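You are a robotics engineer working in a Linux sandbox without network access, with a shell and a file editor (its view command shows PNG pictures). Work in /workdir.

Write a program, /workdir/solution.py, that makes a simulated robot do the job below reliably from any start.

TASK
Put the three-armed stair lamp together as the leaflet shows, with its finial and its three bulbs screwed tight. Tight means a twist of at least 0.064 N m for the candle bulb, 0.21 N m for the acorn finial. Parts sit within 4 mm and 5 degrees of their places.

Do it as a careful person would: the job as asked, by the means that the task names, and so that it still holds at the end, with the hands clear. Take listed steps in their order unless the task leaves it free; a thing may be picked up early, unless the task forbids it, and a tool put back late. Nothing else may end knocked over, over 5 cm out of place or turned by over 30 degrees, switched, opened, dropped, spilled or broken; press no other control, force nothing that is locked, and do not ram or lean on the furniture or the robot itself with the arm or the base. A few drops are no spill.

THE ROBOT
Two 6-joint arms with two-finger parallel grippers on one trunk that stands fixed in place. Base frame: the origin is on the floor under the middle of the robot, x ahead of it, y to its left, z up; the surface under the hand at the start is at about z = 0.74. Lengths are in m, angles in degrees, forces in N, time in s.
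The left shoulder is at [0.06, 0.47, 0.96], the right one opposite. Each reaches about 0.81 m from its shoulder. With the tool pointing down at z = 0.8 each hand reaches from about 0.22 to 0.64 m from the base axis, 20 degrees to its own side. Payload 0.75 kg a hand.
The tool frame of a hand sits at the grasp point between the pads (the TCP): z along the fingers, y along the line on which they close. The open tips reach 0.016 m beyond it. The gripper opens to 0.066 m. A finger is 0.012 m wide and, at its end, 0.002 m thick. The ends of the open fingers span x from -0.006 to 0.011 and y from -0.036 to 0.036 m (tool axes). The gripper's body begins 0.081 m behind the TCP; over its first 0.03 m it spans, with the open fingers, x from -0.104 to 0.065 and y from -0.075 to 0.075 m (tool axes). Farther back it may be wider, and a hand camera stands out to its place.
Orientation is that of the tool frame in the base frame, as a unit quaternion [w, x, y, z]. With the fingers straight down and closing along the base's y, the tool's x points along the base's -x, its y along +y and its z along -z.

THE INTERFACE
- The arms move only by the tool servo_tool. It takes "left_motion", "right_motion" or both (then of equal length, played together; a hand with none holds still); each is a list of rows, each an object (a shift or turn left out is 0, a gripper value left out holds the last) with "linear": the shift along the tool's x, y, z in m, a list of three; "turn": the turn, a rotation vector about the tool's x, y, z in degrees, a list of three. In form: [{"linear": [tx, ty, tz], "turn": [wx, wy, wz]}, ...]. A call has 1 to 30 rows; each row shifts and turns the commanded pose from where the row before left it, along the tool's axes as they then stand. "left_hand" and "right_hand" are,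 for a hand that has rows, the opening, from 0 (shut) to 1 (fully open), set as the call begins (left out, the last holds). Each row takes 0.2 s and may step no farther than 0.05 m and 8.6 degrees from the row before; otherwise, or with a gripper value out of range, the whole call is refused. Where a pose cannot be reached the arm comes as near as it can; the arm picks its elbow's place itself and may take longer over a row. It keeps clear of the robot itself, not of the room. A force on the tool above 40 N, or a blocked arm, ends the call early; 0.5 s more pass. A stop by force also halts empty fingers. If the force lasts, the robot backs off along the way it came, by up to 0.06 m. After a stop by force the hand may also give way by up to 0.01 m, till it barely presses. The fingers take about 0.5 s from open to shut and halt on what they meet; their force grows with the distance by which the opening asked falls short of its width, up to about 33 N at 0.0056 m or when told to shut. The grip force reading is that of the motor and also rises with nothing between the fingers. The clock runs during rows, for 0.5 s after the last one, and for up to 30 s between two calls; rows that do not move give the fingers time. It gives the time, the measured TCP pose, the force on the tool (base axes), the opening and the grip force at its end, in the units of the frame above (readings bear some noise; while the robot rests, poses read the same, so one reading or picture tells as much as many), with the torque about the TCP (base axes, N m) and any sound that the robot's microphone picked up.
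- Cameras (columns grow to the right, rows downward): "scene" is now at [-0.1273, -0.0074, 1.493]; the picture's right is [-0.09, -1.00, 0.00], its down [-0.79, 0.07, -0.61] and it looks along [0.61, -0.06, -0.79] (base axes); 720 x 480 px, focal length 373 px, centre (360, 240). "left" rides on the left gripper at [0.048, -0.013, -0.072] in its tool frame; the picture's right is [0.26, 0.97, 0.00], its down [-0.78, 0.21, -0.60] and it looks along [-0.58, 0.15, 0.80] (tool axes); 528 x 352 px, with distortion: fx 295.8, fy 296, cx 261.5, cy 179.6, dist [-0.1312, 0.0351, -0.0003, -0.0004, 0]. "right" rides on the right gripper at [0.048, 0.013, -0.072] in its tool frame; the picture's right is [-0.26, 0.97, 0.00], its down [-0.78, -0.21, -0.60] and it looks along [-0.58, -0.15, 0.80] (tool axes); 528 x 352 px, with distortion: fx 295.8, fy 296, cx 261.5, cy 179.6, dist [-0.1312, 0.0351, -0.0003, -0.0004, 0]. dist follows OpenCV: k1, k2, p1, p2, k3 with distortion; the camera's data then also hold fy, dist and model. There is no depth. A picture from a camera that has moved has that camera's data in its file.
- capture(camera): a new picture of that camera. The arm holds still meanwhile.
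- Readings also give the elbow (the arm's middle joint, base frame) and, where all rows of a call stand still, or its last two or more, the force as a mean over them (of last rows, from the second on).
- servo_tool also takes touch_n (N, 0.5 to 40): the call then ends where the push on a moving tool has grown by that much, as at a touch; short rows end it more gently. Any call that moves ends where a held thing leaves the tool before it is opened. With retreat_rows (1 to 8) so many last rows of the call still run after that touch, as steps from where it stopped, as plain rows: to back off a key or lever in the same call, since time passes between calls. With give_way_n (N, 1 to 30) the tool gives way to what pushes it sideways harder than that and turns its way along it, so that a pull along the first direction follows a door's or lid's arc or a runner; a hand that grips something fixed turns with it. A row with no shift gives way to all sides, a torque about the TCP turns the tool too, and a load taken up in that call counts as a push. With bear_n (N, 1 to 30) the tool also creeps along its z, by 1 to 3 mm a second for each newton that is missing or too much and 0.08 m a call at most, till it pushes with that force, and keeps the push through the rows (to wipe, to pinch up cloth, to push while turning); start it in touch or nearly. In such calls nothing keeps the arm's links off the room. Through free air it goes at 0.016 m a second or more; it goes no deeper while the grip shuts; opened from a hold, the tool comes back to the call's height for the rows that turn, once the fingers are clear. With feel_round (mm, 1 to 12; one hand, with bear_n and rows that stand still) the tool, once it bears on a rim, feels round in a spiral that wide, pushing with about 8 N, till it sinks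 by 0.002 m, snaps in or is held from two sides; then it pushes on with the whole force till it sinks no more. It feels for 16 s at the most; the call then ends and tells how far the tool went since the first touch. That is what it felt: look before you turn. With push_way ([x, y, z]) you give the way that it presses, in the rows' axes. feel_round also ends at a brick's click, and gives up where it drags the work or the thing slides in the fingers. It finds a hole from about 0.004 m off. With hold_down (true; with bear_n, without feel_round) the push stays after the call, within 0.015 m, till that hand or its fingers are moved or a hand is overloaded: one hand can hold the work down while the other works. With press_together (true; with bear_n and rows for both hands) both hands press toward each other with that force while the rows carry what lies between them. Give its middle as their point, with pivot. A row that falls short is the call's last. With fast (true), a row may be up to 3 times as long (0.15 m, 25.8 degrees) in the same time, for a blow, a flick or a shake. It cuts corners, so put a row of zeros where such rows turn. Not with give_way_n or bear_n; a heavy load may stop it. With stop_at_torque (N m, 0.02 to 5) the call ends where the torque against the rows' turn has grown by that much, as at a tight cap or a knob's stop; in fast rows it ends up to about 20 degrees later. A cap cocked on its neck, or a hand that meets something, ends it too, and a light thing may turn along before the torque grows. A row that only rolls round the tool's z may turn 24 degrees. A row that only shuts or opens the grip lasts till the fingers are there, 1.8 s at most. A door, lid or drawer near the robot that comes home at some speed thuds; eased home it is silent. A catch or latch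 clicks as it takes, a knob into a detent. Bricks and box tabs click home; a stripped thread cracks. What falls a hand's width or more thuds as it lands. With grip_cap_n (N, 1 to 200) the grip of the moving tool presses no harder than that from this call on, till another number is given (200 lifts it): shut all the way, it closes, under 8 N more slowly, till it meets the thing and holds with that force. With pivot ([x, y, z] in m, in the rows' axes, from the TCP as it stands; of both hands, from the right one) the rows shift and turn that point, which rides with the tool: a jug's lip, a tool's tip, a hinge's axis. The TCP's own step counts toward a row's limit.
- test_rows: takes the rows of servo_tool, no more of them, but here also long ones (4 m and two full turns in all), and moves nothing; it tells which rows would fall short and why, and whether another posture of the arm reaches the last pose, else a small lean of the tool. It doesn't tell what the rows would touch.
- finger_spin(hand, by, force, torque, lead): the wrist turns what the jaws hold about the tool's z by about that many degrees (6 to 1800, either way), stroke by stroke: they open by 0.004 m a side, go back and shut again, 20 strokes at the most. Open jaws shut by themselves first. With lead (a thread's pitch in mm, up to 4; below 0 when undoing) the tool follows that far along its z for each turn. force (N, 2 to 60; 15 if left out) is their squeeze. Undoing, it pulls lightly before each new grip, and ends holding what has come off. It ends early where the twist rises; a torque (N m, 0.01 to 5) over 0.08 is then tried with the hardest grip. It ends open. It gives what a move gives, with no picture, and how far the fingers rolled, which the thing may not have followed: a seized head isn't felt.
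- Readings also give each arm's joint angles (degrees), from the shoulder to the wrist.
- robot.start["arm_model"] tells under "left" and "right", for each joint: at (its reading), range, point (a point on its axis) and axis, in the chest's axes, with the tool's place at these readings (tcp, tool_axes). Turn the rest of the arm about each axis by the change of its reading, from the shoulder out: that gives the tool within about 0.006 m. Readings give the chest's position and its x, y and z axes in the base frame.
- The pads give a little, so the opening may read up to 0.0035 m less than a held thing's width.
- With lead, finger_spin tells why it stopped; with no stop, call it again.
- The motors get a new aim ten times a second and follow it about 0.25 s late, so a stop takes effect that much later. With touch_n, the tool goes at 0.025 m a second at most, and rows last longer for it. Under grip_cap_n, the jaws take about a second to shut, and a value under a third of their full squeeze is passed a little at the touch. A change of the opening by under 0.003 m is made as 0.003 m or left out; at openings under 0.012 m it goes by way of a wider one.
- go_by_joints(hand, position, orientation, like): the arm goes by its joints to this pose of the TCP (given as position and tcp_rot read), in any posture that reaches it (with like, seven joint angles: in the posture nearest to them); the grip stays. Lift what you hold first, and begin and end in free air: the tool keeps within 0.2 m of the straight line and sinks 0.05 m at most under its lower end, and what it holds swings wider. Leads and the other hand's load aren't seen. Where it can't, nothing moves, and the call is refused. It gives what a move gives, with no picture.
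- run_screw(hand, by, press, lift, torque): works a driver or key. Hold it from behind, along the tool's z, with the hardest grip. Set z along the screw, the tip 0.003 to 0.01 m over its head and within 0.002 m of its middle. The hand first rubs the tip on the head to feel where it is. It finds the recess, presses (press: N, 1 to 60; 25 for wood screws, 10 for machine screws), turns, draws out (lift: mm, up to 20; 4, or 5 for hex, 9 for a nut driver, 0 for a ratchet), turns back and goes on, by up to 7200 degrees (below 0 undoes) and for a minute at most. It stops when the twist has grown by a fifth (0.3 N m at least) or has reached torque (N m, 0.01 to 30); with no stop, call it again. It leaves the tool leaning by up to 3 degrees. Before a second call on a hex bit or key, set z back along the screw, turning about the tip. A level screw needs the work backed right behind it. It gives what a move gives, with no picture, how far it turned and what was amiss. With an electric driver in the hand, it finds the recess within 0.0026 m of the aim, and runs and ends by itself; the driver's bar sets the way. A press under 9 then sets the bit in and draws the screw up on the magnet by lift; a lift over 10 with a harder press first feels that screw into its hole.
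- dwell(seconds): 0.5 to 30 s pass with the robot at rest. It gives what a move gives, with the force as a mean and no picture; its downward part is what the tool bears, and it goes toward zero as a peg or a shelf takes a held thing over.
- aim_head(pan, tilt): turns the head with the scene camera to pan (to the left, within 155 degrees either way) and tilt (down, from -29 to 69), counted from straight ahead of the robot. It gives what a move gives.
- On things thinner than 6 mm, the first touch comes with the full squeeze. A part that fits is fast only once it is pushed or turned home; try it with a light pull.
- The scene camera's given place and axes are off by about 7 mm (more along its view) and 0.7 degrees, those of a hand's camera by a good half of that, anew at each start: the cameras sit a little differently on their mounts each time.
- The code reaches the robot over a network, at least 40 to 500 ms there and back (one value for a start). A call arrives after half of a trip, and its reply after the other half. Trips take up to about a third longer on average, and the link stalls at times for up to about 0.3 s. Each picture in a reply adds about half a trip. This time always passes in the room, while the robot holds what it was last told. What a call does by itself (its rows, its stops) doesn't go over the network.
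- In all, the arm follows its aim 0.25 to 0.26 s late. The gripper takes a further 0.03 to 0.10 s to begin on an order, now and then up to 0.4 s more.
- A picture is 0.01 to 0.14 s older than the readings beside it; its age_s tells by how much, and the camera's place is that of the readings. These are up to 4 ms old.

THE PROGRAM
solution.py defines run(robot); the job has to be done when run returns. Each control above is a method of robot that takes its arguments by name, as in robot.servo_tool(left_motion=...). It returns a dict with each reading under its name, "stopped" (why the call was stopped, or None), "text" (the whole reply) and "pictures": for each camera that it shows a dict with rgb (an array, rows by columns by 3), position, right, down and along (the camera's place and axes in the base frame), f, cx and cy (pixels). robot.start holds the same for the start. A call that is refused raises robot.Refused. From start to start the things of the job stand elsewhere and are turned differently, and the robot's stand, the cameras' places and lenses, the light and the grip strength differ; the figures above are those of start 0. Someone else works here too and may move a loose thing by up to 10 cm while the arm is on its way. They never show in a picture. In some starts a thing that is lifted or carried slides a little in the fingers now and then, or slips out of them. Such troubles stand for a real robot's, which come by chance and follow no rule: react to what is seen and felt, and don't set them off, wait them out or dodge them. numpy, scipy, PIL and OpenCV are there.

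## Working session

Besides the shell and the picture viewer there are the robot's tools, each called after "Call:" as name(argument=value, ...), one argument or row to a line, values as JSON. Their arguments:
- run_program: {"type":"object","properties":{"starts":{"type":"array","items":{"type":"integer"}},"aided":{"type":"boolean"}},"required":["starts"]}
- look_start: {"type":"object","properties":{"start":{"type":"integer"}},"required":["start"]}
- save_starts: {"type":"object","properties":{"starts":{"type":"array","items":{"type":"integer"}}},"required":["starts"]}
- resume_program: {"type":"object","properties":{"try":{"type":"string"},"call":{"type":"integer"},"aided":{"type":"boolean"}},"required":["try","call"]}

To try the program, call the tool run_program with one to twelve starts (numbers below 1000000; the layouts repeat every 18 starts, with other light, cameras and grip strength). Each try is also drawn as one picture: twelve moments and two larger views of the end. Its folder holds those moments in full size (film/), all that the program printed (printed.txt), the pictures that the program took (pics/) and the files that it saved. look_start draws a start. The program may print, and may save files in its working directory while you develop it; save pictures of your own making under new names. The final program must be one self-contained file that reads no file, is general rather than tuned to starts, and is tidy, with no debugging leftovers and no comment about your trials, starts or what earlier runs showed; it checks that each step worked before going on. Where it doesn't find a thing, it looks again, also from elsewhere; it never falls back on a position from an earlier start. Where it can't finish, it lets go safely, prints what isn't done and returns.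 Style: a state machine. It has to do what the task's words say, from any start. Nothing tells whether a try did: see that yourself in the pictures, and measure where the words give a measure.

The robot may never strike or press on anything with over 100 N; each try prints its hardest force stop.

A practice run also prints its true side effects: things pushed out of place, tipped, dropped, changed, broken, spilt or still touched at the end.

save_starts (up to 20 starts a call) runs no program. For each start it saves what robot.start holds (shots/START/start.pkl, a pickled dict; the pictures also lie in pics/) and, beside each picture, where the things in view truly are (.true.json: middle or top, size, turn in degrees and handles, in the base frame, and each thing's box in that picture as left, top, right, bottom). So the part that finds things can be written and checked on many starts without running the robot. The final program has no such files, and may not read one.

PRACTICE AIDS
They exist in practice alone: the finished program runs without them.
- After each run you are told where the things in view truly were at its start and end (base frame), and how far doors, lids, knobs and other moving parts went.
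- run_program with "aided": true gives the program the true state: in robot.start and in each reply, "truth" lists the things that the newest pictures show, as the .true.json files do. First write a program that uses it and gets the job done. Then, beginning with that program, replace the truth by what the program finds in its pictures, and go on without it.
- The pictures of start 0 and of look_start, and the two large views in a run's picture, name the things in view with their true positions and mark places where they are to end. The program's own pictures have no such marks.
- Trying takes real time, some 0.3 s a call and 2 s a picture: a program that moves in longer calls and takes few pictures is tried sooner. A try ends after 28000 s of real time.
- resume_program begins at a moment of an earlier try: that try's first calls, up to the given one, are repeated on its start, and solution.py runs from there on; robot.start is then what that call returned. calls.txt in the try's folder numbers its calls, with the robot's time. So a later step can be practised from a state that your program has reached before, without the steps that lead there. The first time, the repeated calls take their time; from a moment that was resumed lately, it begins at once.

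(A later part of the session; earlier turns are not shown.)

```bash
cd /workdir && cat src/h_world.py
```

```text
# ---------------------------------------------------------------- the robot among the things

class Head:
    """The scene camera's pose as the robot gives it."""

    def __init__(self, picture):
        self.T = from_picture(picture)

    @staticmethod
    def jacobian():
        return np.zeros((6, Belief.SIZE))


class World:
    """All that is known about the robot and the table, kept up to date from pictures."""

    SEEN = 0.5

    def __init__(self, robot):
        self.robot, self.belief, self.rng = robot, Belief(), np.random.default_rng(0)
        self.kinds, self.open_fingers = catalogue(), Shape(finger_solids())
        self.free_room = Shape([Lathe([(0, 0), (160, 0), (160, 150), (0, 150)], BRASS)], 8 * MM)
        self.hands = [Hand(self.belief, self.call, robot.start, name) for name in ('left', 'right')]
        self.head = Head(robot.start['pictures']['scene'])
        self.eye = Body(self.belief, np.eye(4), self.head)
        self.eye.loosen(0.6, (5, 5, 9), self.eye.T)
        self.things = [Thing(self.belief, kind) for kind in self.kinds.values() for _ in range(kind.count)]
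        self.table_colours, self.table_sides, self.mirages = {}, None, []
        self.reserved, self.to_come = [], []

    def call(self, tool, **arguments):
        try:
            reply = getattr(self.robot, tool)(**arguments)
        except self.robot.Refused as refusal:
            raise Refusal(f'{tool} was refused: {refusal}') from None
        if 'left_position' in reply:
            for hand in self.hands:
                hand.read(reply)
        return reply

    def all(self, name):
        return [thing for thing in self.things if thing.kind.name == name]

    def known(self, but=()):
        return [thing for thing in self.things if thing.known and thing not in but]

    def on_table(self, points):
        """How far each point (x, y) lies inside the table's edge."""
        return -(points @ self.table_sides[:, :2].T + self.table_sides[:, 2]).max(-1)

    # -- looking

    def find_table(self, view):
        """Takes the table's outline from the green that a view from the head shows."""
        green = cv2.morphologyEx((view.share[..., GREEN] > 0.6).astype(np.uint8), cv2.MORPH_OPEN, np.ones((5, 5)))
        _, patches, sizes, _ = cv2.connectedComponentsWithStats(green)
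        pixels = np.argwhere(patches == 1 + np.argmax(sizes[1:, cv2.CC_STAT_AREA]))[:, ::-1]
        outline = cv2.convexHull(pixels.astype(np.int32))[:, 0]
        self.table_sides = ConvexHull(view.on_level(outline, TABLE_Z)[:, :2]).equations

    def table_in(self, view):
        """The pixels of a view that look down on the table, well inside its edge."""
        pixels = np.mgrid[0:view.width:4, 0:view.height:4].T
        inside = self.on_table(view.on_level(pixels, TABLE_Z)[..., :2]) > 15 * MM
        return cv2.resize(inside.astype(np.uint8), (view.width, view.height), interpolation=cv2.INTER_NEAREST) > 0

    def picture(self, hand=None):
        """A new view from a hand's camera, or from the head."""
        name, camera = (hand.name, hand.camera) if hand else ('scene', self.eye)
        picture = self.call('capture', camera=name)['pictures'][name]
        if hand:
            hand.read_picture(picture)
        else:
            self.head.T = from_picture(picture)
        colour = table_colour(picture['rgb'])
        if colour is not None or name not in self.table_colours:
            self.table_colours[name] = np.array([137.0, 150.0, 124.0]) if colour is None else colour
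        view = View(picture, camera.T, self.table_colours[name])
        view.camera = camera
        return view

    def mask_robot(self, view):
        view.robot_depth[:] = 9
        for hand in self.hands:
            if view.camera is not hand.camera:
                for centre, radius in zip(*hand.balls()):
                    view.hide_behind(centre + CUBE * (0.85 * radius + 4 * MM), 1)
                continue
            depths = np.arange(16, -65, -4)
            sections = [[(x, y + hand.opening / MM / 2, z) for x in s[:2] for y in s[2:]]
                        for z, s in zip(depths, map(finger_section, depths))]
            for mirror in (1, -1):
                for piece in zip(sections, sections[1:]):
                    view.hide_behind(apply(hand.T, np.vstack(piece) * (MM, mirror * MM, MM)), 3)

    def find_fingers(self, hand, view):
        """Measures how the camera sits on the hand, from the open fingers in its picture."""
        relation = hand.fingers.against(hand.camera)
        spread = relation @ self.belief.P @ relation.T
        fit = best_fit(view, self.open_fingers, hand.T, spread, [], False, self.rng)
        if fit is None or fit.support < 0.4:
            return False
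        self.belief.update(fit.rows @ relation, fit.values, fit.noise())
        view.T = hand.camera.T
        return True

    def in_front_of(self, view, thing, T):
        """The known things that may hide parts of a thing at pose T."""
        eye, middle = view.T[:3, 3], apply(T, thing.shape.centre)
        way, found = unit(middle - eye), []
        for other in self.known(but=[thing]):
            to = other.middle - eye
            if norm(to - way * np.clip(to @ way, 0, norm(middle - eye))) < other.shape.radius + thing.shape.radius:
                found.append((other.shape, other.T))
        return found

    def measure(self, view, thing, thorough):
        """Fits a thing near where it is believed to be, and learns from that.

        Gives True if it is there, False if it is not, and None if this view cannot tell.
        """
        relation, others = thing.against(view.camera), self.in_front_of(view, thing, thing.T)
        spread, fit, play, merit = relation @ self.belief.P @ relation.T, None, None, -1
        for k, wider in enumerate(thing.plays()[:3 if thorough else 1]):
            tried = best_fit(view, thing.shape, thing.T, spread + wider, others, thing.kind.is_round, self.rng)
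            if tried is None:
                return None
            if tried.support * min(1, tried.edges / max((fit or tried).edges, 1) + 0.2) - 0.025 * k > merit:
                fit, play, merit = tried, wider, tried.support - 0.025 * k
        note_fit(self, view, thing, fit)
        if fit.support < self.SEEN or fit.edges < 20:
            return False if fit.support < 0.35 and fit.edges >= 30 else None
        if self.belief.surprise(fit.rows @ relation, fit.values, fit.noise()) > 25:
            if fit.support < 0.6:
                return None
            self.belief.P[thing.slot, thing.slot] += play + np.outer(fit.step, fit.step)
        self.learn(view, thing, fit)
        return True

    def learn(self, view, thing, fit):
        self.belief.update(fit.rows @ thing.against(view.camera), fit.values, fit.noise())
        view.T = view.camera.T
        if thing.kind.name == 'foot' and not any(arm.in_lamp or arm.grip is not None for arm in self.all('arm')):
            turn, margin = pocket_turn(view, thing.T)
            if abs(turn) > 5 * DEG and margin > 0.03:
                say('pockets turned', turn / DEG, margin)
                thing.local = thing.local @ rz(turn)
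                thing.loosen(3 * UP, 0, thing.T)

    def look(self, hand=None, first=()):
        """Takes a picture and measures all that it shows; gives the view, with the outcome for each thing."""
        view = self.picture(hand)
        self.mask_robot(view)
        sizes = {}
        for thing in self.known():
            middle = apply(inv(view.T), thing.middle)
            size = view.focal[0] * thing.shape.radius / norm(middle)
            outside = np.abs(view.project(middle) - view.middle) - view.middle
            if middle[2] > 0 and outside.max() < size and (hand is None or norm(middle) < 0.45 or thing in first):
                sizes[thing] = size
        view.outcome = {}
        for thing in sorted(sizes, key=lambda t: (t.kind.name == 'leaflet', t.parent is not None, t in first, -sizes[t])):
            view.outcome[thing] = seen = self.measure(view, thing, thing in first)
            if seen is not None:
                thing.misses = 0 if seen else thing.misses + 1
        return view

    # -- keeping clear

    @staticmethod
    def gaps(centres, radii, obstacles, limit):
        """For each set of balls, its least distance from the obstacles (shape, pose), up to limit."""
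        least = np.full(len(centres), limit)
        for shape, T in obstacles:
            offset = centres - apply(T, shape.centre)
            near = np.einsum('kni,kni->kn', offset, offset) < (shape.radius + radii + limit) ** 2
            sets, balls = np.nonzero(near)
            if len(sets):
                np.minimum.at(least, sets, shape.distance(apply(inv(T), centres[sets, balls])) - radii[balls])
        return least

    def obstacles(self, but=()):
        return [(thing.shape, thing.T) for thing in self.known(but)]

    def clearance(self, hand, q, opening, obstacles, limit=30 * MM, others=True, floor=TABLE_Z):
        """For each posture, how far the hand and arm stay from the table, the obstacles and the rest of the robot."""
        frames, gripper = hand.frames(q), gripper_balls(opening)
        limb = limb_balls(frames)
        centres = np.concatenate([apply(frames[-1], gripper[:, :3]), limb], 1)
        radii = np.r_[gripper[:, 3], LIMB_RADII]
        padded = radii + np.where(radii > 16 * MM, 4 * MM, 0)
        lowest = (centres[..., 2] - 2 * padded + radii).min(1)
        least = np.minimum(self.gaps(centres, padded, obstacles, limit), lowest - floor)
        bench = np.maximum(centres[:, :len(gripper), 0] - 0.195, centres[:, :len(gripper), 2] - 0.84)
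        least = np.minimum(least, (bench - padded[:len(gripper)]).min(1))
        body = centres[:, :len(BODY_BALLS) - 3, None]
        own = np.linalg.norm(body - limb[:, None], axis=3) - BODY_BALLS[:-3, 3, None] - (LIMB_RADII - 10 * MM)
        least = np.minimum(least, np.where(own.min((1, 2)) < 0, -1, 1))
        if others:
            there, sizes = self.other(hand).balls()
            big, large = radii > 10 * MM, sizes > 10 * MM
            apart = np.linalg.norm(centres[:, big, None] - there[large], axis=3) - radii[big, None] - sizes[large]
            least = np.minimum(least, apart.min((1, 2)) - 40 * MM)
        return least

    def load_clearance(self, thing, poses, obstacles, limit=30 * MM):
        points = apply(poses, thing.shape.skin[:250])
        least = self.gaps(points, np.zeros(points.shape[1]), obstacles, limit)
        return np.minimum(least, points[..., 2].min(1) - TABLE_Z)

    def other(self, hand):
        return self.hands[1 - self.hands.index(hand)]

    # -- travelling

    @property
    def safe_level(self):
        """The height to keep above: while the place of a part is in doubt, it may stand anywhere."""
        return TABLE_Z + 65 * MM * any(thing.kind.is_part and not thing.checked for thing in self.things)

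    def room_at(self, hand, q):
        """How far the hand and its load stay from all else; a load also keeps in from the table's edge."""
        obstacles = self.obstacles(but=[hand.load])
        room = self.clearance(hand, q, hand.opening, obstacles, floor=self.safe_level)
        if hand.load:
            poses = hand.frames(q)[-1] @ hand.load.local
            inside = self.on_table(apply(poses, hand.load.shape.centre[None])[:, 0, :2])
            room = np.min([room, self.load_clearance(hand.load, poses, obstacles), 0.3 * inside], 0)
        return room

    def route(self, hand, goal, margin):
        """Postures that lead to the goal by straight moves of the joints, clear of everything and as low as may be."""
        def between(a, b):
            return np.linspace(a, b, 2 + int(np.abs((b - a) * (0.6, 0.6, 0.5, 0.25, 0.25, 0.12)).sum() / (12 * MM)))

        def free(a, b):
            q = between(a, b)
            tips = hand.frames(q)[-1][:, :3, 3]
            away = np.linalg.norm(tips[:, None] - tips[[0, -1]], axis=2)
            need = np.minimum(margin, (self.room_at(hand, q[[0, -1]]) - 3 * MM + 0.2 * away).min(1))
            return all((self.room_at(hand, q[k::3]) >= need[k::3]).all() for k in range(min(3, len(q))))

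        def raised(q, height):
            for inward in (0, 0.3, 0.7):
                T = hand.frames(q)[-1]
                back = unit((shoulder(hand.side) - T[:3, 3]) * (1, 1, 0))
                higher = hand.posture_near(moved(T, height * (UP + inward * back)), q)
                if within_limits(higher):
                    return higher
            return q

        def exits(q):
            """The posture itself and those straight above it that can be reached from it, by height."""
            found, least = {0: q}, min(self.room_at(hand, q[None])[0], margin) - 3 * MM
            for height in (0.03, 0.06, 0.1, 0.15, 0.22):
                room = self.room_at(hand, between(q, raised(q, height)))
                if room.min() >= least and room[-1] > margin / 2:
                    found[height] = raised(q, height)
            return found

        if free(hand.q, goal):
            return [goal]
        ups, downs = exits(hand.q), exits(goal)
        for up, down in sorted(((up, down) for up in ups for down in downs), key=lambda pair: sum(pair) + max(pair)):
            a, b = ups[up], downs[down]
            over = raised((a + b) / 2, 0.06)
            for stops in [[a, b]] + [[a, over, b]] * bool(self.room_at(hand, over[None])[0] > margin):
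                if all(free(p, q) for p, q in zip(stops, stops[1:])):
                    return stops[not up:] + [goal] * bool(down)
        trees = [[[hand.q] * bool(up) + [a] for up, a in ups.items()],
                 [[goal] * bool(down) + [b] for down, b in downs.items()]]
        for _ in range(150):
            base = raised(hand.q + self.rng.uniform() * (goal - hand.q), self.rng.uniform(0.02, 0.25))
            q = np.clip(base + self.rng.normal(0, (12, 8, 8, 12, 12, 30)) * DEG, JOINT_LOW, JOINT_HIGH)
            if self.room_at(hand, q[None])[0] < margin:
                continue
            joined = []
            for tree in trees:
                nearest = sorted(tree, key=lambda branch: norm(branch[-1] - q))[:2]
                joined.append(next((branch + [q] for branch in nearest if free(branch[-1], q)), None))
                tree += [joined[-1]] if joined[-1] else []
            if all(joined):
                return joined[0][1:] + joined[1][-2::-1]
        return None

    def travel(self, hand, goal):
        """Takes a hand through free air to a posture."""
        stops = self.route(hand, goal, 22 * MM) or self.route(hand, goal, 10 * MM)
        if stops is None:
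            raise Trouble(f'no free way for the {hand.name} hand')
        for before, stop in zip([hand.q] + stops, stops):
            legs = int(np.ceil(np.abs((stop - before) * (1, 1, 1, 0.5, 0.7, 0.3)).max() / (40 * DEG)))
            for leg in range(1, legs + 1):
                q = before + (stop - before) * leg / legs
                if leg == legs or abs(q[4]) > 8 * DEG:
                    hand.jump(q)

    def park(self, hand):
        """Takes a hand out of the other's way and out of the head's view."""
        if np.abs(hand.q - PARKED).max() > 8 * DEG:
            self.travel(hand, PARKED)

    def viewpoints(self, hand, point, but=()):
        """Postures from which a hand's camera has a point in view between its fingers, as (cost, hand, posture)."""
        yaw, pitch, distance = np.meshgrid(np.arange(0, 360, 22.5) * DEG, np.array([-15, 0, 15, 30, 45]) * DEG,
                                           (0.19, 0.24, 0.3))
        tools, distance = tool_facing(yaw.ravel(), pitch.ravel()), distance.ravel()
        cameras = tools @ hand.camera.local
        sight = cameras[:, :3, :3] @ unit((0.03 * hand.side, -0.17, 1))
        eyes = point - distance[:, None] * sight
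        tools[:, :3, 3] = eyes - cameras[:, :3, 3]
        q = hand.postures(tools)[:, 0]
        cost = 0.3 * strain(q) + 25 * distance + (np.arccos(-sight[:, 2]) / (15 * DEG) - 2.2) ** 2 + 0.2 * np.abs(q - hand.q).sum(1)
        live = np.flatnonzero(np.isfinite(cost))
        room = self.clearance(hand, q[live], FULL_OPENING, self.obstacles(), others=False, floor=self.safe_level)
        live = live[room > 25 * MM]
        for shape, T in self.obstacles(but):
            into = inv(T)
            cost[live] += 5 * shape.blocks(np.tile(apply(into, point), (len(live), 1)), apply(into, eyes[live]), 0.01)
        return [(cost[k], hand, q[k]) for k in live]

    def go_and_see(self, point, but=(), vary=0):
        """Takes the camera that is best placed for it to a view of a point; gives its hand, or None."""
        views = [view for hand in self.hands for view in self.viewpoints(hand, point, but)]
        views.sort(key=lambda view: view[0] + self.rng.uniform(0, 2 * min(vary, 3)))
        for _, hand, q in views[:4]:
            self.park(self.other(hand))
            if self.route(hand, q, 22 * MM):
                self.travel(hand, q)
                if hand.opening < FULL_OPENING - 4 * MM:
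                    hand.set_opening(FULL_OPENING)
                return hand
        return None
```

```bash
cd /workdir && cat src/g_hand.py src/b_arm.py
```

```text
# ---------------------------------------------------------------- the hands

SAG = np.array([0.0, 0.9, 0.5, 0.0, 0.1, 0.0]) * DEG
STIFFNESS = np.array([1.5, 5.5, 4.0, 1.2, 2.0, 0.25]) / DEG
FREE_TORQUE = np.array([1.0, 1.7, 2.0, 0.45, 1.6, 0.3])
PARKED = np.array([5, -25, 115, 0, 80, 0]) * DEG
STILL = {'linear': [0.0, 0.0, 0.0]}


def friction(q):
    """How far each joint trails its aim before it moves; for the shoulder, that grows with the arm's reach."""
    reach = UPPER_ARM * np.sin(q[1]) + ELBOW_OFFSET * np.cos(q[1]) + FOREARM * np.sin(q[1] + q[2])
    return np.array([0.25, 1.5 * max(reach, 0.25), 0.43, 0.12, 0.1, 0.25]) * DEG


def finger_section(z):
    """The limits x0, x1, y0, y1 of the finger on the +y side at depth z, y counted from its pad (mm)."""
    return np.array([-1.7, 8.2, -0.26, 1.32]) + (16 - z) / 56 * np.array([-19.4, 11.6, 5.16, 23.28])


def finger_balls():
    balls = [(x, 16, z, 14) for x in (-10, 5, 20) for z in (-53, -69)]
    for z in (15.2, 12, 8, 3, -3, -10, -18, -27, -38):
        x0, x1, y0, y1 = finger_section(z)
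        r = (y1 - y0) / 2
        balls += [(x, y0 + r, z, r) for x in np.linspace(x0 + 0.8 * r, x1 - 0.8 * r, 3)]
    return np.array(balls) * MM


FINGER_BALLS = finger_balls()
BODY_BALLS = MM * np.array([(x, y, -96, 17) for x in (-9, 9) for y in range(-63, 64, 21)]
                           + [(x, y, z, 19) for x in (-92, -68) for y in (-10, 10) for z in (-114, -138)]
                           + [(53, -13, -85, 19), (53, 13, -85, 19), (33, 0, -100, 20), (-40, 0, -125, 22),
                              (0, 0, -130, 33), (0, 0, -165, 33), (0, 0, -200, 38)])


def gripper_balls(opening):
    """Balls (x, y, z, radius) that cover the gripper, in the tool frame."""
    finger = FINGER_BALLS + (0, opening / 2, 0, 0)
    return np.vstack([BODY_BALLS, finger, finger * (1, -1, 1, 1)])


def limb_balls(frames):
    """Centres of seven balls along the forearm, from the elbow on, and of five along the upper arm."""
    return np.concatenate([apply(frames[2], np.outer(np.linspace(0, 0.26, 7), UP)),
                           apply(frames[1], np.outer(np.linspace(0.05, 0.3, 5), UP))], -2)


LIMB_RADII = np.r_[[0.04] * 5, [0.032] * 2, [0.045] * 5]


class Hand:
    """One arm: its readings, the errors in them, and the aim that its motors hold."""

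    def __init__(self, belief, call, start, name):
        self.name, self.call = name, call
        self.side = 1 if name == 'left' else -1
        self.base = Body(belief, np.eye(4))
        self.base.loosen(0.15, 2, shift(*shoulder(self.side)))
        self.offset = Angles(belief, (1.2, 1.5, 1.5, 3, 3, 3))
        self.play = Angles(belief, (0.08, 0.08, 0.1, 0.15, 0.15, 0.15))
        self.q = None
        self.read(start)
        self.given_mount = inv(links(self.side, self.q)[-1]) @ from_picture(start['pictures'][name])
        self.camera = Body(belief, self.given_mount, self)
        self.camera.loosen(0.35, 3.5, self.camera.T)
        self.fingers = Body(belief, np.eye(4), self)
        self.sag, self.slack, self.aim = SAG, np.zeros(6), self.q - SAG
        self.load = None

    # -- where it is

    def read(self, reply):
        self.opening = reply[self.name + '_grip_width']
        self.take_reading(np.delete(reply[self.name + '_joint angles'], 2) * DEG, 0.03 * DEG,
                          from_reading(reply[self.name + '_position'], reply[self.name + '_tcp_rot']))
        force = np.array(reply[self.name + '_contact_force'])
        moment = reply[self.name + '_moment'] + np.cross(reply[self.name + '_position'], force)
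        self.twist = -links(self.side, self.q)[-1][:3, 2] @ reply[self.name + '_moment']
        self.effort = np.abs(joint_twists(self.side, self.q).T @ np.r_[moment, force] / FREE_TORQUE).max()

    def read_picture(self, picture):
        self.take_reading(self.q, 0.3 * DEG, from_picture(picture) @ inv(self.given_mount))

    def take_reading(self, q, roughly, T):
        """Joint angles that agree best with the rounded angles q and the tool pose T."""
        F = links(self.side, q)[-1]
        scale = np.r_[[0.03 * DEG] * 3, [0.05 * MM] * 3]
        rows = np.vstack([adjoint(inv(F)) @ joint_twists(self.side, q) / scale[:, None], np.eye(6) / roughly])
        q = q + np.linalg.lstsq(rows, np.r_[untwist(inv(F) @ T) / scale, np.zeros(6)], rcond=None)[0]
        if self.q is not None:
            self.play.fade(np.exp(-norm((q - self.q) * (1, 1, 1, 0.5, 0.5, 0.3)) / (30 * DEG)))
        self.q = q

    def frames(self, q):
        return [self.base.T @ f for f in links(self.side, q + self.offset.value + self.play.value)]

    @property
    def T(self):
        return self.frames(self.q)[-1]

    def jacobian(self):
        J = self.base.jacobian()
        joints = adjoint(self.base.T) @ joint_twists(self.side, self.q + self.offset.value + self.play.value)
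        J[:, self.offset.slot] = J[:, self.play.slot] = joints
        return J

    def postures(self, T):
        """The joint readings at which the tool truly has these poses."""
        return postures(self.side, inv(self.base.T) @ T) - self.offset.value - self.play.value

    def posture_near(self, T, q):
        return nearest(self.postures(T), q)

    def balls(self):
        frames, gripper = self.frames(self.q), gripper_balls(self.opening)
        return np.vstack([apply(frames[-1], gripper[:, :3]), limb_balls(frames)]), np.r_[gripper[:, 3], LIMB_RADII]

    # -- moving

    @property
    def rest(self):
        """The posture in which the arm would stand if it touched nothing."""
        return self.aim + self.sag - self.slack

    def lead(self, q):
        """The aim that takes the joints to a posture against their sag and friction."""
        return q - self.sag + np.clip(self.slack + 40 * (q - self.rest), -friction(q), friction(q))

    def note_aim(self, aim):
        self.slack = np.clip(self.slack + aim - self.aim, -friction(aim), friction(aim))
        self.aim = aim

    def learn_sag(self):
        self.sag = np.clip(self.q + self.slack - self.aim, SAG - 3 * DEG, SAG + 3 * DEG)

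    def arrive_freely(self):
        """After a move through free air the joints should bear no more than their friction."""
        if self.effort > 2.2:
            raise Trouble(f'the {self.name} hand has run into something')
        self.learn_sag()

    def lose_aim(self):
        """After a stop the robot aims at where it stands."""
        self.slack, self.aim = np.zeros(6), self.q

    def jump(self, q):
        """Goes by the joints to a posture, through free air. The arm's sag grows along with its friction."""
        self.sag = self.sag + 2.3 * (friction(q) - friction(self.q))
        aim = self.lead(q)
        T = links(self.side, aim)[-1]
        try:
            reply = self.call('go_by_joints', hand=self.name, position=T[:3, 3].tolist(),
                              orientation=np.roll(Rotation.from_matrix(T[:3, :3]).as_quat(), 1).tolist(),
                              like=np.insert(aim / DEG, 2, 0).tolist())
            self.note_aim(aim)
        except Refusal:
            count = 2 + int(np.abs(aim - self.aim).sum() / (4 * DEG))
            reply = self.send([self.row_to(step) for step in np.linspace(self.aim, aim, count)[1:]] + [STILL])
        if reply['stopped'] or np.abs(self.q - q).max() > 6 * DEG:
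            self.lose_aim()
            raise Trouble(f'the {self.name} arm did not get where it was sent: {reply["stopped"]}')
        self.arrive_freely()

    def row_to(self, aim):
        step = inv(links(self.side, self.aim)[-1]) @ links(self.side, aim)[-1]
        self.note_aim(aim)
        return {'linear': step[:3, 3].round(7).tolist(), 'turn': (log(step[:3, :3]) / DEG).round(4).tolist()}

    def send(self, rows, **more):
        for first in range(0, len(rows), 30):
            try:
                reply = self.call('servo_tool', **{self.name + '_motion': rows[first:first + 30]}, **more)
                if reply['stopped']:
                    raise Trouble(f'the {self.name} hand was stopped: {reply["stopped"]}')
            except Trouble:
                self.lose_aim()
                raise
        return reply

    def give(self, point, force):
        """How far the joints have to be aimed beyond their posture for a point of the tool to push with a force."""
        return np.r_[np.cross(apply(self.T, point), force), force] @ joint_twists(self.side, self.q) / STIFFNESS

    def follow(self, poses, free=True, gives=0):
        """Takes the tool through poses that lie a row apart."""
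        path = [self.rest]
        for T in poses:
            path.append(self.posture_near(T, path[-1]))
        if np.isnan(path).any() or np.abs(np.diff(path, axis=0)).max() > 25 * DEG:
            raise Trouble(f'the {self.name} arm cannot follow that path')
        self.send([self.row_to(self.lead(q)) for q in np.array(path[1:]) + gives] + [STILL])
        if free:
            self.arrive_freely()

    def glide(self, goal, pace=20 * MM, free=True, point=(0, 0, 0)):
        """Turns the tool to a pose while a point of it goes along a straight line, at most pace per row."""
        start, goal = self.frames(self.rest)[-1] @ shift(*point), goal @ shift(*point)
        distance, angle = gap(start, goal)
        count = int(max(np.ceil(distance / pace), np.ceil(angle / min(5 * DEG, pace / 0.12)), 1))
        self.follow([blend(start, goal, (k + 1) / count) @ inv(shift(*point)) for k in range(count)], free)

    def slide(self, point, path, free=True):
        """Takes a point of the tool through nearby places without turning the aim, which would unsettle the wrist."""
        rows = []
        for goal in path:
            aimed, here = links(self.side, self.aim)[-1], apply(self.frames(self.rest)[-1], point)
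            per_shift = np.linalg.solve(joint_twists(self.side, self.aim), np.eye(6)[:, 3:])
            moves = (adjoint(shift(*-here)) @ joint_twists(self.side, self.rest + self.offset.value))[3:]
            d, most = np.zeros(3), friction(self.aim)
            for _ in range(200):
                wanted = self.slack + per_shift @ d
                turn = wanted - np.clip(wanted, -most, most)
                d = np.clip(d + 0.4 * (goal - here - moves @ turn), -26 * MM, 26 * MM)
            aim = nearest(postures(self.side, moved(aimed, d)), self.aim)
            if np.isnan(aim).any():
                break
            rows.append(self.row_to(aim))
        self.send(rows + [STILL, STILL])
        if len(rows) < len(path):
            raise Trouble(f'the {self.name} arm is at the end of its reach')
        if free:
            self.arrive_freely()

    def slide_to(self, point, goal, pace=4 * MM, free=True):
        here = apply(self.frames(self.rest)[-1], point)
        self.slide(point, np.linspace(here, goal, 2 + int(norm(goal - here) / pace))[1:], free)

    @property
    def unrolled(self):
        """The clockwise roll that takes the last joint to the middle of its range."""
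        return self.side * self.aim[5]

    def roll(self, angle, sink=0.0, pace=23 * DEG, **more):
        """Turns the tool about its own axis, clockwise as seen from the wrist, while it sinks along it."""
        count, rows = 1 + int(abs(angle) / pace), []
        for _ in range(count):
            T = links(self.side, self.aim)[-1] @ shift(z=sink / count) @ rz(angle / count)
            rows.append(self.row_to(nearest(postures(self.side, T), self.aim)))
        self.send(rows + [STILL], **more)

    def settle(self, goal, point=(0, 0, 0), within=0.6 * MM, tries=5):
        """Brings the tool to a pose, judged at a point of it."""
        for attempt in range(tries):
            off = apply(goal, point) - apply(self.T, point)
            if gap(self.T, goal)[1] > 1.0 * DEG * (1 + attempt / 4) or norm(off) > 6 * MM:
                self.glide(goal, 8 * MM)
            elif norm(off * (1, 1, 0.6)) > within:
                self.slide_to(point, apply(goal, point))

    def relax(self):
        """Takes the strain out of an arm that presses on something."""
        aim = self.q - self.sag
        self.send([self.row_to(self.aim + (aim - self.aim) / left) for left in (3, 2, 1)])
        self.slack = np.zeros(6)

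    def set_opening(self, opening, squeeze=5):
        """Opens the fingers so wide, or, given 0, shuts them with so many newtons."""
        part = float(np.clip(opening / FULL_OPENING, 0, 1))
        self.send([STILL] * (3 if part else 7), **{self.name + '_hand': part}, grip_cap_n=200 if part else squeeze)


# ---------------------------------------------------------------- the arms' kinematics

UPPER_ARM, ELBOW_OFFSET, FOREARM, WRIST_TO_TCP = 0.3, 0.05955, 0.3, 0.1998
JOINT_LOW = np.array([-168, -98, 22, -165, -99, -168]) * DEG
JOINT_HIGH = np.array([168, 69, 172, 165, 120, 168]) * DEG
FULL_OPENING = 0.066
TOOL_DOWN = ry(np.pi)


def shoulder(side):
    return np.array([0.06, 0.47 * side, 0.96])


def links(side, q):
    """The frames after each of the six joints, for one posture or a stack of them."""
    frame, frames = shift(*shoulder(side)), []
    for step in (rz(-side * q[..., 0]), ry(q[..., 1]), shift(ELBOW_OFFSET, 0, UPPER_ARM) @ ry(q[..., 2]),
                 shift(z=FOREARM) @ rz(-side * q[..., 3]), ry(q[..., 4]),
                 rz(-side * q[..., 5]) @ shift(z=WRIST_TO_TCP)):
        frame = frame @ step
        frames.append(frame)
    return frames


def joint_twists(side, q):
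    """Columns: the tool's turn about the base's origin and its shift, per radian of each joint."""
    frames = links(side, q)
    axes = np.array([f[:3, 1] if j in (1, 2, 4) else -side * f[:3, 2] for j, f in enumerate(frames)])
    return np.hstack([axes, np.cross([f[:3, 3] for f in frames], axes)]).T


def postures(side, T):
    """Both wrist solutions for each tool pose, as (..., 2, 6); NaN where the wrist is out of reach."""
    d = T[..., :3, 3] - WRIST_TO_TCP * T[..., :3, 2] - shoulder(side)
    span, upper = np.linalg.norm(d, axis=-1), np.hypot(UPPER_ARM, ELBOW_OFFSET)
    azimuth, slope = np.arctan2(d[..., 1], d[..., 0]), np.arccos(d[..., 2] / span)
    with np.errstate(invalid='ignore'):
        above = np.arccos((upper ** 2 + span ** 2 - FOREARM ** 2) / (2 * upper * span))
        below = np.arccos((FOREARM ** 2 + span ** 2 - upper ** 2) / (2 * FOREARM * span))
    lift = slope - above - np.arctan2(ELBOW_OFFSET, UPPER_ARM)
    M = inv(rz(azimuth) @ ry(slope + below)) @ T
    roll, twirl = np.arctan2(M[..., 1, 2], M[..., 0, 2]), np.arctan2(M[..., 2, 1], -M[..., 2, 0])
    bend = np.arccos(np.clip(M[..., 2, 2], -1, 1))
    return np.stack([np.stack([-side * azimuth, lift, slope + below - lift, wrap(flip - side * roll),
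                               sign * bend, wrap(flip - side * twirl)], -1)
                     for flip, sign in ((0, 1), (np.pi, -1))], -2)


def nearest(options, q):
    """Of some postures, the one that is nearest to q."""
    found = q + wrap(options - q)
    return found[np.argmin(np.nan_to_num(np.abs(found - q).sum(1), nan=99))]


def within_limits(q):
    return np.all((q > JOINT_LOW) & (q < JOINT_HIGH), -1)


def tool_facing(yaw, pitch=0.0, roll=0.0):
    """Tool orientation with its camera looking toward yaw and its fingers swung up that way by pitch."""
    return rz(yaw) @ ry(-np.asarray(pitch)) @ TOOL_DOWN @ rz(roll)
```

```bash
cd /workdir && cat dev/brief.py dev/off.py; python3 dev/brief.py 026_start84 | cut -c1-220 | tail -50
```

```text
# brief.py RUN...: takes, puts, releases, troubles
import pickle,glob,sys,re
for run in sys.argv[1:]:
    L=pickle.load(open(glob.glob(f'/workdir/runs/*{run}')[-1]+'/log.pkl','rb')); print('\n==',run,len(L['calls']),end='')
    for n in L['notes']:
        if n[0]!='say': continue
        s=re.sub(r' +',' ',n[2]).replace('[ ','[')
        if s.startswith('take'): m=re.match(r'take (\w+ \d+) (\w)\w+ pitch (\S+) yaw (\S+) cost (\S+)',s); print(f'\n{n[1]} {m[1]} {m[2]} p{float(m[3]):.0f} y{float(m[4]):.0f} c{m[5]}',end='')
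        elif s.startswith('put '): m=re.match(r'put \w+ on (.*?) \[(\S+) (\S+) .*?cost (\S+)',s); print(f' ->{m[1]}({float(m[2]):.0f},{float(m[3]):.0f}) c{m[4]}',end='')
        elif s.startswith('released'): m=re.match(r'released (\w)\w+ (None|\[.*?\]) (\S+) (.*)',s); t=re.search(r'\], \S+, (\d+),',m[4]); print(f' rel{m[1]} {m[2] if m[2]!="None" else ""} lean {float(m[3]):.0f}/{t[1] if t else "?"}',end='')
        elif s.startswith('TROUBLE'): print(f' !!{n[1]} {s[8:70]}',end='')
        elif s.startswith('site'): print(f'\n{n[1]} {s}',end='')
        elif s.startswith('STATE survey'): print(f' [survey {n[1]}]',end='')
        elif s.startswith('twists'): print(' tw',s[7:],end='')
        elif s.startswith('pushed'): print(' push',s[7:s.index(']')+1],end='')
        elif s.startswith('Traceback'): print('\n'+s[-600:])
print()
# exec this: offline access to the sources and to checkpoints.  job=load('016_start39',170)
import glob,pickle,io,sys,types,time
exec(''.join(open(f).read() for f in sorted(glob.glob('/workdir/src/*.py'))))
np.set_printoptions(precision=2,suppress=True,linewidth=200)
def say(*a): print(*[np.round(w,2) if isinstance(w,(float,np.ndarray)) else w for w in a])
def note_fit(*a): pass
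def truth_near(*a): return ''
Setting.say=lambda *a: None
KINDS=catalogue(); FINGERS=Shape(finger_solids())
def rundir(run): return glob.glob(f'/workdir/runs/*{run}')[-1]
def log_of(run): return pickle.load(open(rundir(run)+'/log.pkl','rb'))
def load(run,call):
    class U(pickle.Unpickler):
        def persistent_load(self,k): return None if k[0]=='robot' else FINGERS if k[0]=='fingers' else KINDS[k[1]] if k[0]=='kind' else KINDS[k[1]].shape
        def find_class(self,module,name): return globals()[name] if name in globals() and not module.startswith(('numpy','builtins')) else super().find_class(module,name)
    return U(open(f'{rundir(run)}/ckpt_{call}.pkl','rb')).load()

NAMES = {'lamp foot': 'foot', 'lamp arm': 'arm', 'fluted shade': 'shade', 'hub cover': 'cover', 'turned column': 'column',
         'candle bulb': 'bulb', 'acorn finial': 'finial', 'bulb holder': 'bulb holder', 'arm holder': 'arm holder',
         'leaflet': 'leaflet'}


def pic_files(run):
    import os
    d=rundir(run); L=log_of(run)
    return dict(zip([i+1 for i,c in enumerate(L['calls']) if c[0]=='capture'],[f for f in sorted(glob.glob(d+'/pics/*.png'),key=lambda f:int(os.path.basename(f).split('_')[0])) if not os.path.basename(f).startswith('000')]))

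_W={}
def scene_at(run,call):
    """(world, view, truth) as believed at a look of a run; hands are posed roughly"""
    import copy
    L=log_of(run); n=next(n for n in L['notes'] if n[0]=='look' and n[1]==call); files=pic_files(run)
    class R: start=L['start']; Refused=Exception
    global catalogue
    catalogue=lambda: KINDS
    if run not in _W: _W[run]=World(R)
    w=_W[run]
    def view_of(n):
        cam=n[2]; p=dict(L['calls'][n[1]-1][2]['pictures'][cam]); p['rgb']=cv2.imread(files[n[1]])[:,:,::-1]
        c=table_colour(p['rgb']); v=View(p,n[3],np.array([137.,150,124]) if c is None else c); return v
    if w.table_sides is None: w.find_table(view_of(next(n for n in L['notes'] if n[0]=='look')))
    r=next(c[2] for c in L['calls'][:call][::-1] if c[0]!='capture' and not isinstance(c[2],str))
    for h,(T,o,off) in zip(w.hands,n[5]):
        h.read(r); h.offset.value=off.copy(); h.play.value*=0; h.base.local=np.eye(4); h.base.local=T@inv(h.T)
    v=view_of(n); v.camera=w.eye if n[2]=='scene' else w.hands[n[2]=='right'].camera
    v.camera.local=inv(v.camera.parent.T)@v.T
    w.belief.P*=0
    for t in w.things: t.known=False; t.put(np.eye(4))
    for i,name,T,o in n[4]: w.things[i].known=True; w.things[i].put(T)
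    v.camera.loosen(0.3,2,v.T)
    w.mask_robot(v)
    return w,v,L['calls'][call-1][2].get('truth',[])

def draw(v,shape,T,im,col):
    for x,y in Contour(v,shape,T,(),spacing=3).found: im[int(y+.5),int(x+.5)]=col

def montage(ims,cols,scale=1,path='/workdir/tmp/a.png'):
    h,w=max(i.shape[0] for i in ims),max(i.shape[1] for i in ims); rows=-(-len(ims)//cols); out=np.zeros((rows*h,cols*w,3),np.uint8)
    for k,i in enumerate(ims): out[k//cols*h:k//cols*h+i.shape[0],k%cols*w:k%cols*w+i.shape[1]]=i
    cv2.imwrite(path,cv2.resize(out[:,:,::-1],None,fx=scale,fy=scale,interpolation=cv2.INTER_AREA if scale<1 else cv2.INTER_CUBIC))

== 026_start84 334
54 site [320. 80.] cost 11.84 False ['bulb']
54 bulb 13 r p75 y0 c2.03 ->None(454,-99) c0.67 relT  lean 87/86
82 site [320. 80.] cost 6.34 False []
82 foot 3 r p30 y90 c0.3 relT  lean 0/0
103 site [316.57 81.21] cost 11.15 True []
103 arm 7 l p25 y180 c0.5 ->foot(331,189) c1.33 relF [-0.52 0.2 13.05] lean 1/2
141 arm 7 l p20 y180 c0.62 push [2.09 -3.69 1.51]
156 arm 8 l p-35 y0 c1.0 ->foot(216,38) c2.14 relT [0.25 0.12 7. ] lean 2/2
192 arm 8 r p20 y180 c0.62 push [1.46 2.67 2.01]
212 arm 9 l p15 y180 c2.23 !!224 the arm cannot be set down as it is held !!225 the arm cannot be set down as it is held ->None(408,523) c1.96 relF  lean 1/49
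246 arm 9 l p15 y180 c3.68 !!259 the arm cannot be set down as it is held !!260 the arm cannot be set down as it is held ->None(450,491) c5.85 relT  lean 49/49
277 arm 9 l p15 y180 c3.09 !!287 the arm cannot be set down as it is held !!288 the arm cannot be set down as it is held ->None(449,491) c5.88 relT  lean 50/49
305 arm 9 l p20 y180 c5.57 !!314 the arm cannot be set down as it is held !!315 the arm cannot be set down as it is held ->None(450,491) c6.62 relT  lean 50/49
```

```bash
cd /workdir && cat src/f_belief.py; sed -n 60,173p src/d_parts.py
```

```text
# ---------------------------------------------------------------- what is believed, and how firmly

class Belief:
    """A Kalman filter over the errors of arms, cameras and things. Each owner has six entries in it."""

    SIZE = 6 * 32

    def __init__(self):
        self.owners = []
        self.P = np.zeros((self.SIZE, self.SIZE))

    def enrol(self, owner):
        self.owners.append(owner)
        return slice(6 * len(self.owners) - 6, 6 * len(self.owners))

    def surprise(self, H, values, noise):
        return float(values @ np.linalg.solve(H @ self.P @ H.T + noise, values))

    def update(self, H, values, noise):
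        HP = H @ self.P
        gain = np.linalg.solve(HP @ H.T + noise, HP).T
        self.P -= gain @ HP
        self.P = (self.P + self.P.T) / 2
        for owner, step in zip(self.owners, (gain @ values).reshape(-1, 6)):
            owner.correct(step)

    def fade(self, slot, kept):
        self.P[slot] *= kept
        self.P[:, slot] *= kept


class Angles:
    """Errors of an arm's six joints."""

    def __init__(self, belief, degrees):
        self.belief, self.slot = belief, belief.enrol(self)
        self.value, self.variance = np.zeros(6), np.diag((np.array(degrees) * DEG) ** 2)
        belief.P[self.slot, self.slot] = self.variance

    def correct(self, step):
        self.value = self.value + step

    def fade(self, kept):
        self.value = self.value * kept
        self.belief.fade(self.slot, kept)
        self.belief.P[self.slot, self.slot] += (1 - kept ** 2) * self.variance


class Body:
    """Something with an uncertain pose on a parent: a hand, another body, or None for the room."""

    def __init__(self, belief, local, parent=None):
        self.belief, self.slot = belief, belief.enrol(self)
        self.local, self.parent = local, parent

    @property
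    def T(self):
        return self.local if self.parent is None else self.parent.T @ self.local

    def jacobian(self):
        """Its small step in the base frame, per entry of the belief."""
        J = np.zeros((6, Belief.SIZE)) if self.parent is None else self.parent.jacobian()
        J[:, self.slot] += adjoint(self.T)
        return J

    def against(self, other):
        """Its small step in its own frame as seen from another, per entry of the belief."""
        return adjoint(inv(self.T)) @ (self.jacobian() - (0 if other is None else other.jacobian()))

    def correct(self, step):
        self.local = self.local @ twist(step)

    def covariance(self, degrees, millimetres, frame):
        """The covariance, in its own frame, of turns and shifts of these sizes along a frame's axes."""
        root = adjoint(inv(self.T) @ frame) * np.r_[np.ones(3) * degrees * DEG, np.ones(3) * millimetres * MM]
        return root @ root.T

    def loosen(self, degrees, millimetres, frame):
        self.belief.P[self.slot, self.slot] += self.covariance(degrees, millimetres, frame)

    def put(self, local, parent=None):
        """Sets the pose anew, as certain and unrelated to all else."""
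        self.local, self.parent = local, parent
        self.belief.fade(self.slot, 0)

    def pass_to(self, parent):
        """Changes the parent; the pose and what is known about it stay."""
        J, P, T = self.against(parent), self.belief.P, self.T
        P[self.slot] = J @ P
        P[:, self.slot] = P @ J.T
        self.local, self.parent = T if parent is None else inv(parent.T) @ T, parent

    def pull(self, goal, degrees, millimetres, frame, other=None):
        """Takes in that it lies at the goal pose, this closely along a frame's axes, as seen from another."""
        error = np.r_[np.ones(3) * degrees * DEG, np.ones(3) * millimetres * MM]
        H = adjoint(inv(frame) @ self.T) @ self.against(other)
        self.belief.update(H, untwist(inv(frame) @ goal @ inv(self.T) @ frame), np.diag(error ** 2))


class Thing(Body):
    """A part of the lamp, a holder or the leaflet."""

    def __init__(self, belief, kind):
        super().__init__(belief, np.eye(4))
        self.kind, self.shape = kind, kind.shape
        self.known = self.checked = self.done = False
        self.misses = self.troubles = self.turns = 0
        self.seat = self.grip = None

    @property
    def place(self):
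        return Place(self.local, self.parent, self.seat.depth if self.seat else 0.0, gate=0.0)

    @property
    def in_lamp(self):
        return self.known and self.seat is not None and self.seat.in_lamp

    @property
    def is_loose(self):
        return self.kind.is_part and self.kind.name != 'foot' and not self.in_lamp

    @property
    def may_lie_otherwise(self):
        """Whether it is a small part on the table, whose ends and rests look alike from some sides."""
        return self.seat is None and self.kind.name in ('finial', 'column', 'bulb')

    @property
    def doubtful(self):
        """Whether it needs a close look: a part that has had none, or a thing that pictures keep missing."""
        return (self.kind.is_part and not self.checked) or (self.misses >= 3 and not self.in_lamp)

    @property
    def spins_idly(self):
        """Whether a screwed part has been given far more turns than its thread has."""
        return (self.turns - 2.5) * self.kind.lead * MM > 1.5 * self.kind.thread

    @property
    def held_firmly(self):
        """Whether it is a lamp arm held by the flats of its block, where it can sink but not turn."""
        return self.grip is not None and self.grip[0] < -60 * MM

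    def take_seat(self, off=np.eye(4)):
        """Takes it that the thing stands in its seat, or just this far off it."""
        self.put(self.seat.local @ off, self.seat.parent)
        self.loosen(0.5, 0.5, self.T)

    def plays(self):
        """Covariances of ever larger moves that it may have made unnoticed."""
        if self.held_firmly:
            return [self.covariance(0, size * UP, self.T) for size in (0.5, 2, 5)]
        if self.grip is not None:
            frame = pose(self.parent.T[:3, :3], apply(self.T, self.grip))
            return [self.covariance(size * np.array([0.4, 1, 0.4]), size * np.array([0.4, 0.1, 0.4]), frame)
                    for size in (2, 6, 15)]
        if self.kind.name in ('foot', 'arm holder', 'bulb holder'):
            return [self.covariance(1.5 * size * UP, size * (1 - UP), self.level_frame) for size in (1, 4)]
        if self.done:
            return [self.covariance(0.5, 0.5, self.level_frame)]
        return [self.covariance(degrees, millimetres, self.level_frame)
                for degrees, millimetres in ((1, 1), (np.array([3, 3, 6]), 4))]

    @property
    def middle(self):
        return apply(self.T, self.shape.centre)

    @property
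    def level_frame(self):
        return shift(*self.middle)

def arm_holder_solids():
    solids = [Block((-118, 118), (-69, 69), (0, 6.7), WOOD)]
    for T in ARM_POCKETS:
        solids += [Block((-15.1, 15.1), (-15.1, 15.1), (5.7, 34.1), WOOD, T),
                   Block((-9, 9), (-9, 9), (12, 34.1), WOOD, T, hollow=True),
                   Block((-9, 9), (-9, 9), (12, 43), WOOD, T, hollow=True),
                   Block((-6.1, 6.1), (52.9, 65.1), (5.7, 11.4), WOOD, T)]
    return solids


def leaflet_solids():
    """The origin is the middle of the lower front edge; the sheet leans toward +x."""
    return [Wedge((0, 193, -210, 210, 0), (149, 193, -210, 210, 262), WHITE)]


def finger_solids():
    half = FULL_OPENING / MM / 2
    return [Wedge((-21.1, 19.8, half + 4.9, half + 24.6, -40), (-1.7, 8.2, half - 0.26, half + 1.32, 16), BLACK),
            Wedge((-21.1, 19.8, -half - 24.6, -half - 4.9, -40), (-1.7, 8.2, -half - 1.32, -half + 0.26, 16), BLACK)]


def resting(shape, up):
    """The pose on the table in which this direction of the shape points up, its middle over the origin."""
    T = pose(exp(swing(up, UP))) @ shift(*-shape.centre)
    return shift(z=-apply(T, shape.point)[:, 2].min()) @ T


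class Kind:
    """A sort of thing: its shape, the ways in which it rests, and the grasps that suit it.

    Each hold gives a height on the thing's axis, how far beyond the TCP that point lies, the width there (all mm),
    and the least and greatest tilt of the hand from the axis (degrees). An arm can also be held by its block.
    A screwed part needs a torque, and sinks by its thread, a lead for each turn.
    """

    def __init__(self, name, solids, count, grid=1.0, ups=(UP,), holds=(), squeeze=200, is_round=True,
                 torque=0.0, lead=0.0, thread=0.0, roughness=0.15):
        self.name, self.count, self.is_round, self.squeeze = name, count, is_round, squeeze
        self.torque, self.lead, self.thread = torque, lead, thread * MM
        self.shape = Shape(solids, grid * MM, roughness * MM)
        self.material = np.bincount(self.shape.material).argmax()
        self.rests = [resting(self.shape, up) for up in ups]
        self.is_part = bool(holds)
        self.choose_probes()
        self.yaw_step = np.clip(10 * MM / self.shape.radius, 4 * DEG, 20 * DEG)
        rows = [(0, 0, height, 0, 0, depth, width, 11, pitch, yaw, 0) for height, depth, width, least, most in holds
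                for pitch in np.arange(-135, 136, 7.5) if least <= abs(pitch) <= most
                for yaw in np.arange(YAWS) * 360 / YAWS]
        if name == 'arm':
            rows += [(-88.1, 0, -34.5, 3.2, 0, 14, 15.6, leeway, pitch, 180 * (pitch > 0), skew)
                     for leeway, skew in ((11, 0), (5, 0), (6, 6), (6, -6))
                     for pitch in (5, 10, 15, 20, 25, -25, -30, -35)]
        rows = np.reshape(rows, (-1, 11)) * np.r_[[MM] * 8, [DEG] * 3]
        self.points, self.width, self.leeway, self.pitch, self.yaw, self.skew = rows[:, :3], *rows[:, 6:].T
        self.opening = np.minimum(self.width + 2 * self.leeway, FULL_OPENING)
        self.grasps = rx(self.skew) @ tool_facing(self.yaw, self.pitch)
        self.grasps[:, :3, 3] = self.points - np.einsum('nij,nj->ni', self.grasps[:, :3, :3], rows[:, 3:6])

    def choose_probes(self):
        """Points whose colours tell of the thing; one of them, the mark, is tried first."""
        coloured = np.flatnonzero(self.shape.skin_material != STEEL)[:120]
        around = self.shape.skin[coloured, None] + np.mgrid[-2:3, -2:3, -2:3].reshape(3, -1).T * MM
        self.probes = around[np.arange(len(around)), np.argmin(self.shape.distance(around), 1)]
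        self.probe_material = self.shape.skin_material[coloured]
        self.probe_weight = np.full(len(coloured), 1 / len(coloured))
        self.mark = self.probes[np.argmin(np.linalg.norm(self.probes - self.shape.centre, axis=1))]
        if self.name in ('arm', 'shade'):
            self.mark = np.array([-88, 0, -35] if self.name == 'arm' else [0, 0, 40]) * MM
        if self.name == 'leaflet':
            border = [(y, 0.0) for y in np.linspace(-0.2, 0.2, 14)]
            border += [(y, z) for y in (-0.21, 0.21) for z in np.linspace(0.02, 0.24, 8)]
            sheet = np.array([(0.568 * z, y, z) for y, z in border])
            inward = unit(np.array([(0.568 * (z == 0), -y * (z > 0), z == 0) for y, z in border]))
            self.probes = np.vstack([sheet + k * MM * inward for k in (6, 14, -6, -14)])
            self.probe_material, self.probe_weight = WHITE, np.repeat([1, 1, -1, -1], len(sheet)) / len(self.probes)
            self.mark = self.probes.mean(0)

    def yaws(self, rest):
        """The turns about the upright in which a rest looks different."""
        if self.is_round and lean(rest) < 1 * DEG:
            return [0.0]
        least, most = {'leaflet': (-32, 33), 'foot': (0, 120), 'bulb holder': (0, 180)}.get(self.name, (0, 360))
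        return np.arange(least * DEG, most * DEG, self.yaw_step)

    def rest_error(self, degrees, millimetres):
        """Turns and shifts by which a thing may differ from a rest, given those in the table's plane."""
        tilt, height = {'arm': (8, 6), 'bulb': (2, 1), 'finial': (8, 1), 'leaflet': (1, 1)}.get(self.name, (0.15, 0.2))
        return np.r_[np.array([tilt, tilt, degrees]) * DEG, np.array([millimetres, millimetres, height]) * MM]

    def stable_rests(self):
        """The rests in which a thing of this kind can be left on the table."""
        return self.rests[{'finial': slice(2), 'arm': slice(1, 3)}.get(self.name, slice(1))]


def catalogue():
    side, nearly_side = (-1, 0, 0), (-1, 0, 0.07)
    fallen = [(x, sign * y, z) for x, y, z in ((0.04, 0.82, 0.57), (0.2, 0.98, 0), (0.21, 0.77, -0.6))
              for sign in (1, -1)]
    kinds = [
        Kind('leaflet', leaflet_solids(), 1, grid=6, is_round=False, roughness=3),
        Kind('arm holder', arm_holder_solids(), 1, grid=2, is_round=False),
        Kind('bulb holder', bulb_holder_solids(), 1, grid=2, is_round=False),
        Kind('foot', foot_solids(), 1, grid=1.5, holds=[(104, 8, 7.6, 30, 60)], is_round=False),
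        Kind('shade', shade_solids(), 3, ups=(UP, nearly_side), holds=[(66, 4, 58, 0, 45), (45, 4, 58, 30, 60)],
             squeeze=16, roughness=0.6),
        Kind('arm', arm_solids(), 3, ups=(UP, *fallen), holds=[(-10, 7, 21.2, 0, 75)], is_round=False),
        Kind('cover', cover_solids(), 1, holds=[(23, 9.5, 25, 0, 45)]),
        Kind('bulb', bulb_solids(), 3, ups=(nearly_side,), holds=[(36, 9, 27, 0, 135)], squeeze=16,
             torque=0.064, lead=2.54, thread=7.6),
        Kind('column', column_solids(), 1, ups=(UP, side), holds=[(48, 2, 27, 0, 30), (34, 9, 25, 30, 135)]),
        Kind('finial', finial_solids(), 1, ups=(side, UP), holds=[(18, 9, 28.6, 0, 135)],
             torque=0.21, lead=1.25, thread=8.0)]
    return {kind.name: kind for kind in kinds}
```

```bash
cd /workdir && python3 dev/lg.py 026_start84 200 250 | cut -c1-250; ls runs/026_start84 | head -50 | tr '\n' ' '
```

```text
203 settled [ 0.03  0.09 -0.2  -0.17  0.03 -0.89]
206 pushed [1.46 2.67 2.01] [-0.4 -3.  10.9] [([0.24, 0.053, 0.823], -158.0, 2, [0.789, 0.858])]
209 STATE choose_job
209 STATE inspect
212 STATE choose_job
212 STATE take
212 take arm 9 left pitch 15.0 yaw 180.0 cost 2.23 [-11.29  24.04 117.43 -12.36  21.72  32.17]
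221 settled [ 0.07  0.04 -0.04 -0.7   0.35 -0.07]
222 grip 15.4 15.6
224 in hand [ 6.    0.04  0.    0.33 -3.73  0.17] sag [-0.02  1.22  0.26  0.77  0.55 -0.95]
224 STATE set_down
224 TROUBLE the arm cannot be set down as it is held
224 STATE recover
225 STATE put_aside
225 STATE set_down
225 TROUBLE the arm cannot be set down as it is held
225 STATE recover
226 STATE put_aside
226 STATE set_down
226 put arm on None [408.49 522.53 803.4 ] cost 1.96 [ -8.38  25.22 114.94 -24.24  27.01  44.11]
228   seen [ 0.42 -0.3  39.14] virtual [ 0.25 -0.37 38.96] tilt [-0.26  0.38  0.4 ] F [ 2.76 -2.16 -0.99] e 0.8
230   seen [-0.2  -0.32 15.94] virtual [-0.75 -0.49 15.94] tilt [0.19 0.23 0.06] F [-0.64  0.01  0.09] e 0.2
234   hover [-0.43 -0.53  4.59] virtual [-0.48 -0.57  4.59] tilt [-0.13 -0.    0.5 ] F [-1.97  0.6   0.09] e 0.4
235   pressed [ 0.47  0.75 -1.11] virtual [ 0.03  0.03 -2.4 ] tilt [-0.12  0.48  0.71] F [ 0.21 -1.29  4.79] e 1.0
236   seen [ 0.58  0.95 -1.17] virtual [ 0.    0.03 -2.42] tilt [-0.15  0.47  0.64] F [ 0.21 -1.29  4.79] e 1.0
236 STATE let_go
241 released False None 1.13 [([0.444, 0.53, 0.763], -128.0, 49, [0.716, 0.809])]
242 STATE choose_job
242 STATE inspect
246 find arm 9 0.8 [451.17 530.86 762.88]
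246 STATE choose_job
246 STATE take
246 take arm 9 left pitch 15.0 yaw 180.0 cost 3.68 [  3.78  50.72  78.76 -38.81  80.97  59.75]
calls.txt ckpt_103.pkl ckpt_141.pkl ckpt_156.pkl ckpt_192.pkl ckpt_212.pkl ckpt_246.pkl ckpt_277.pkl ckpt_305.pkl ckpt_331.pkl ckpt_54.pkl ckpt_82.pkl film film.png log.pkl pics printed.txt solution.py 
```

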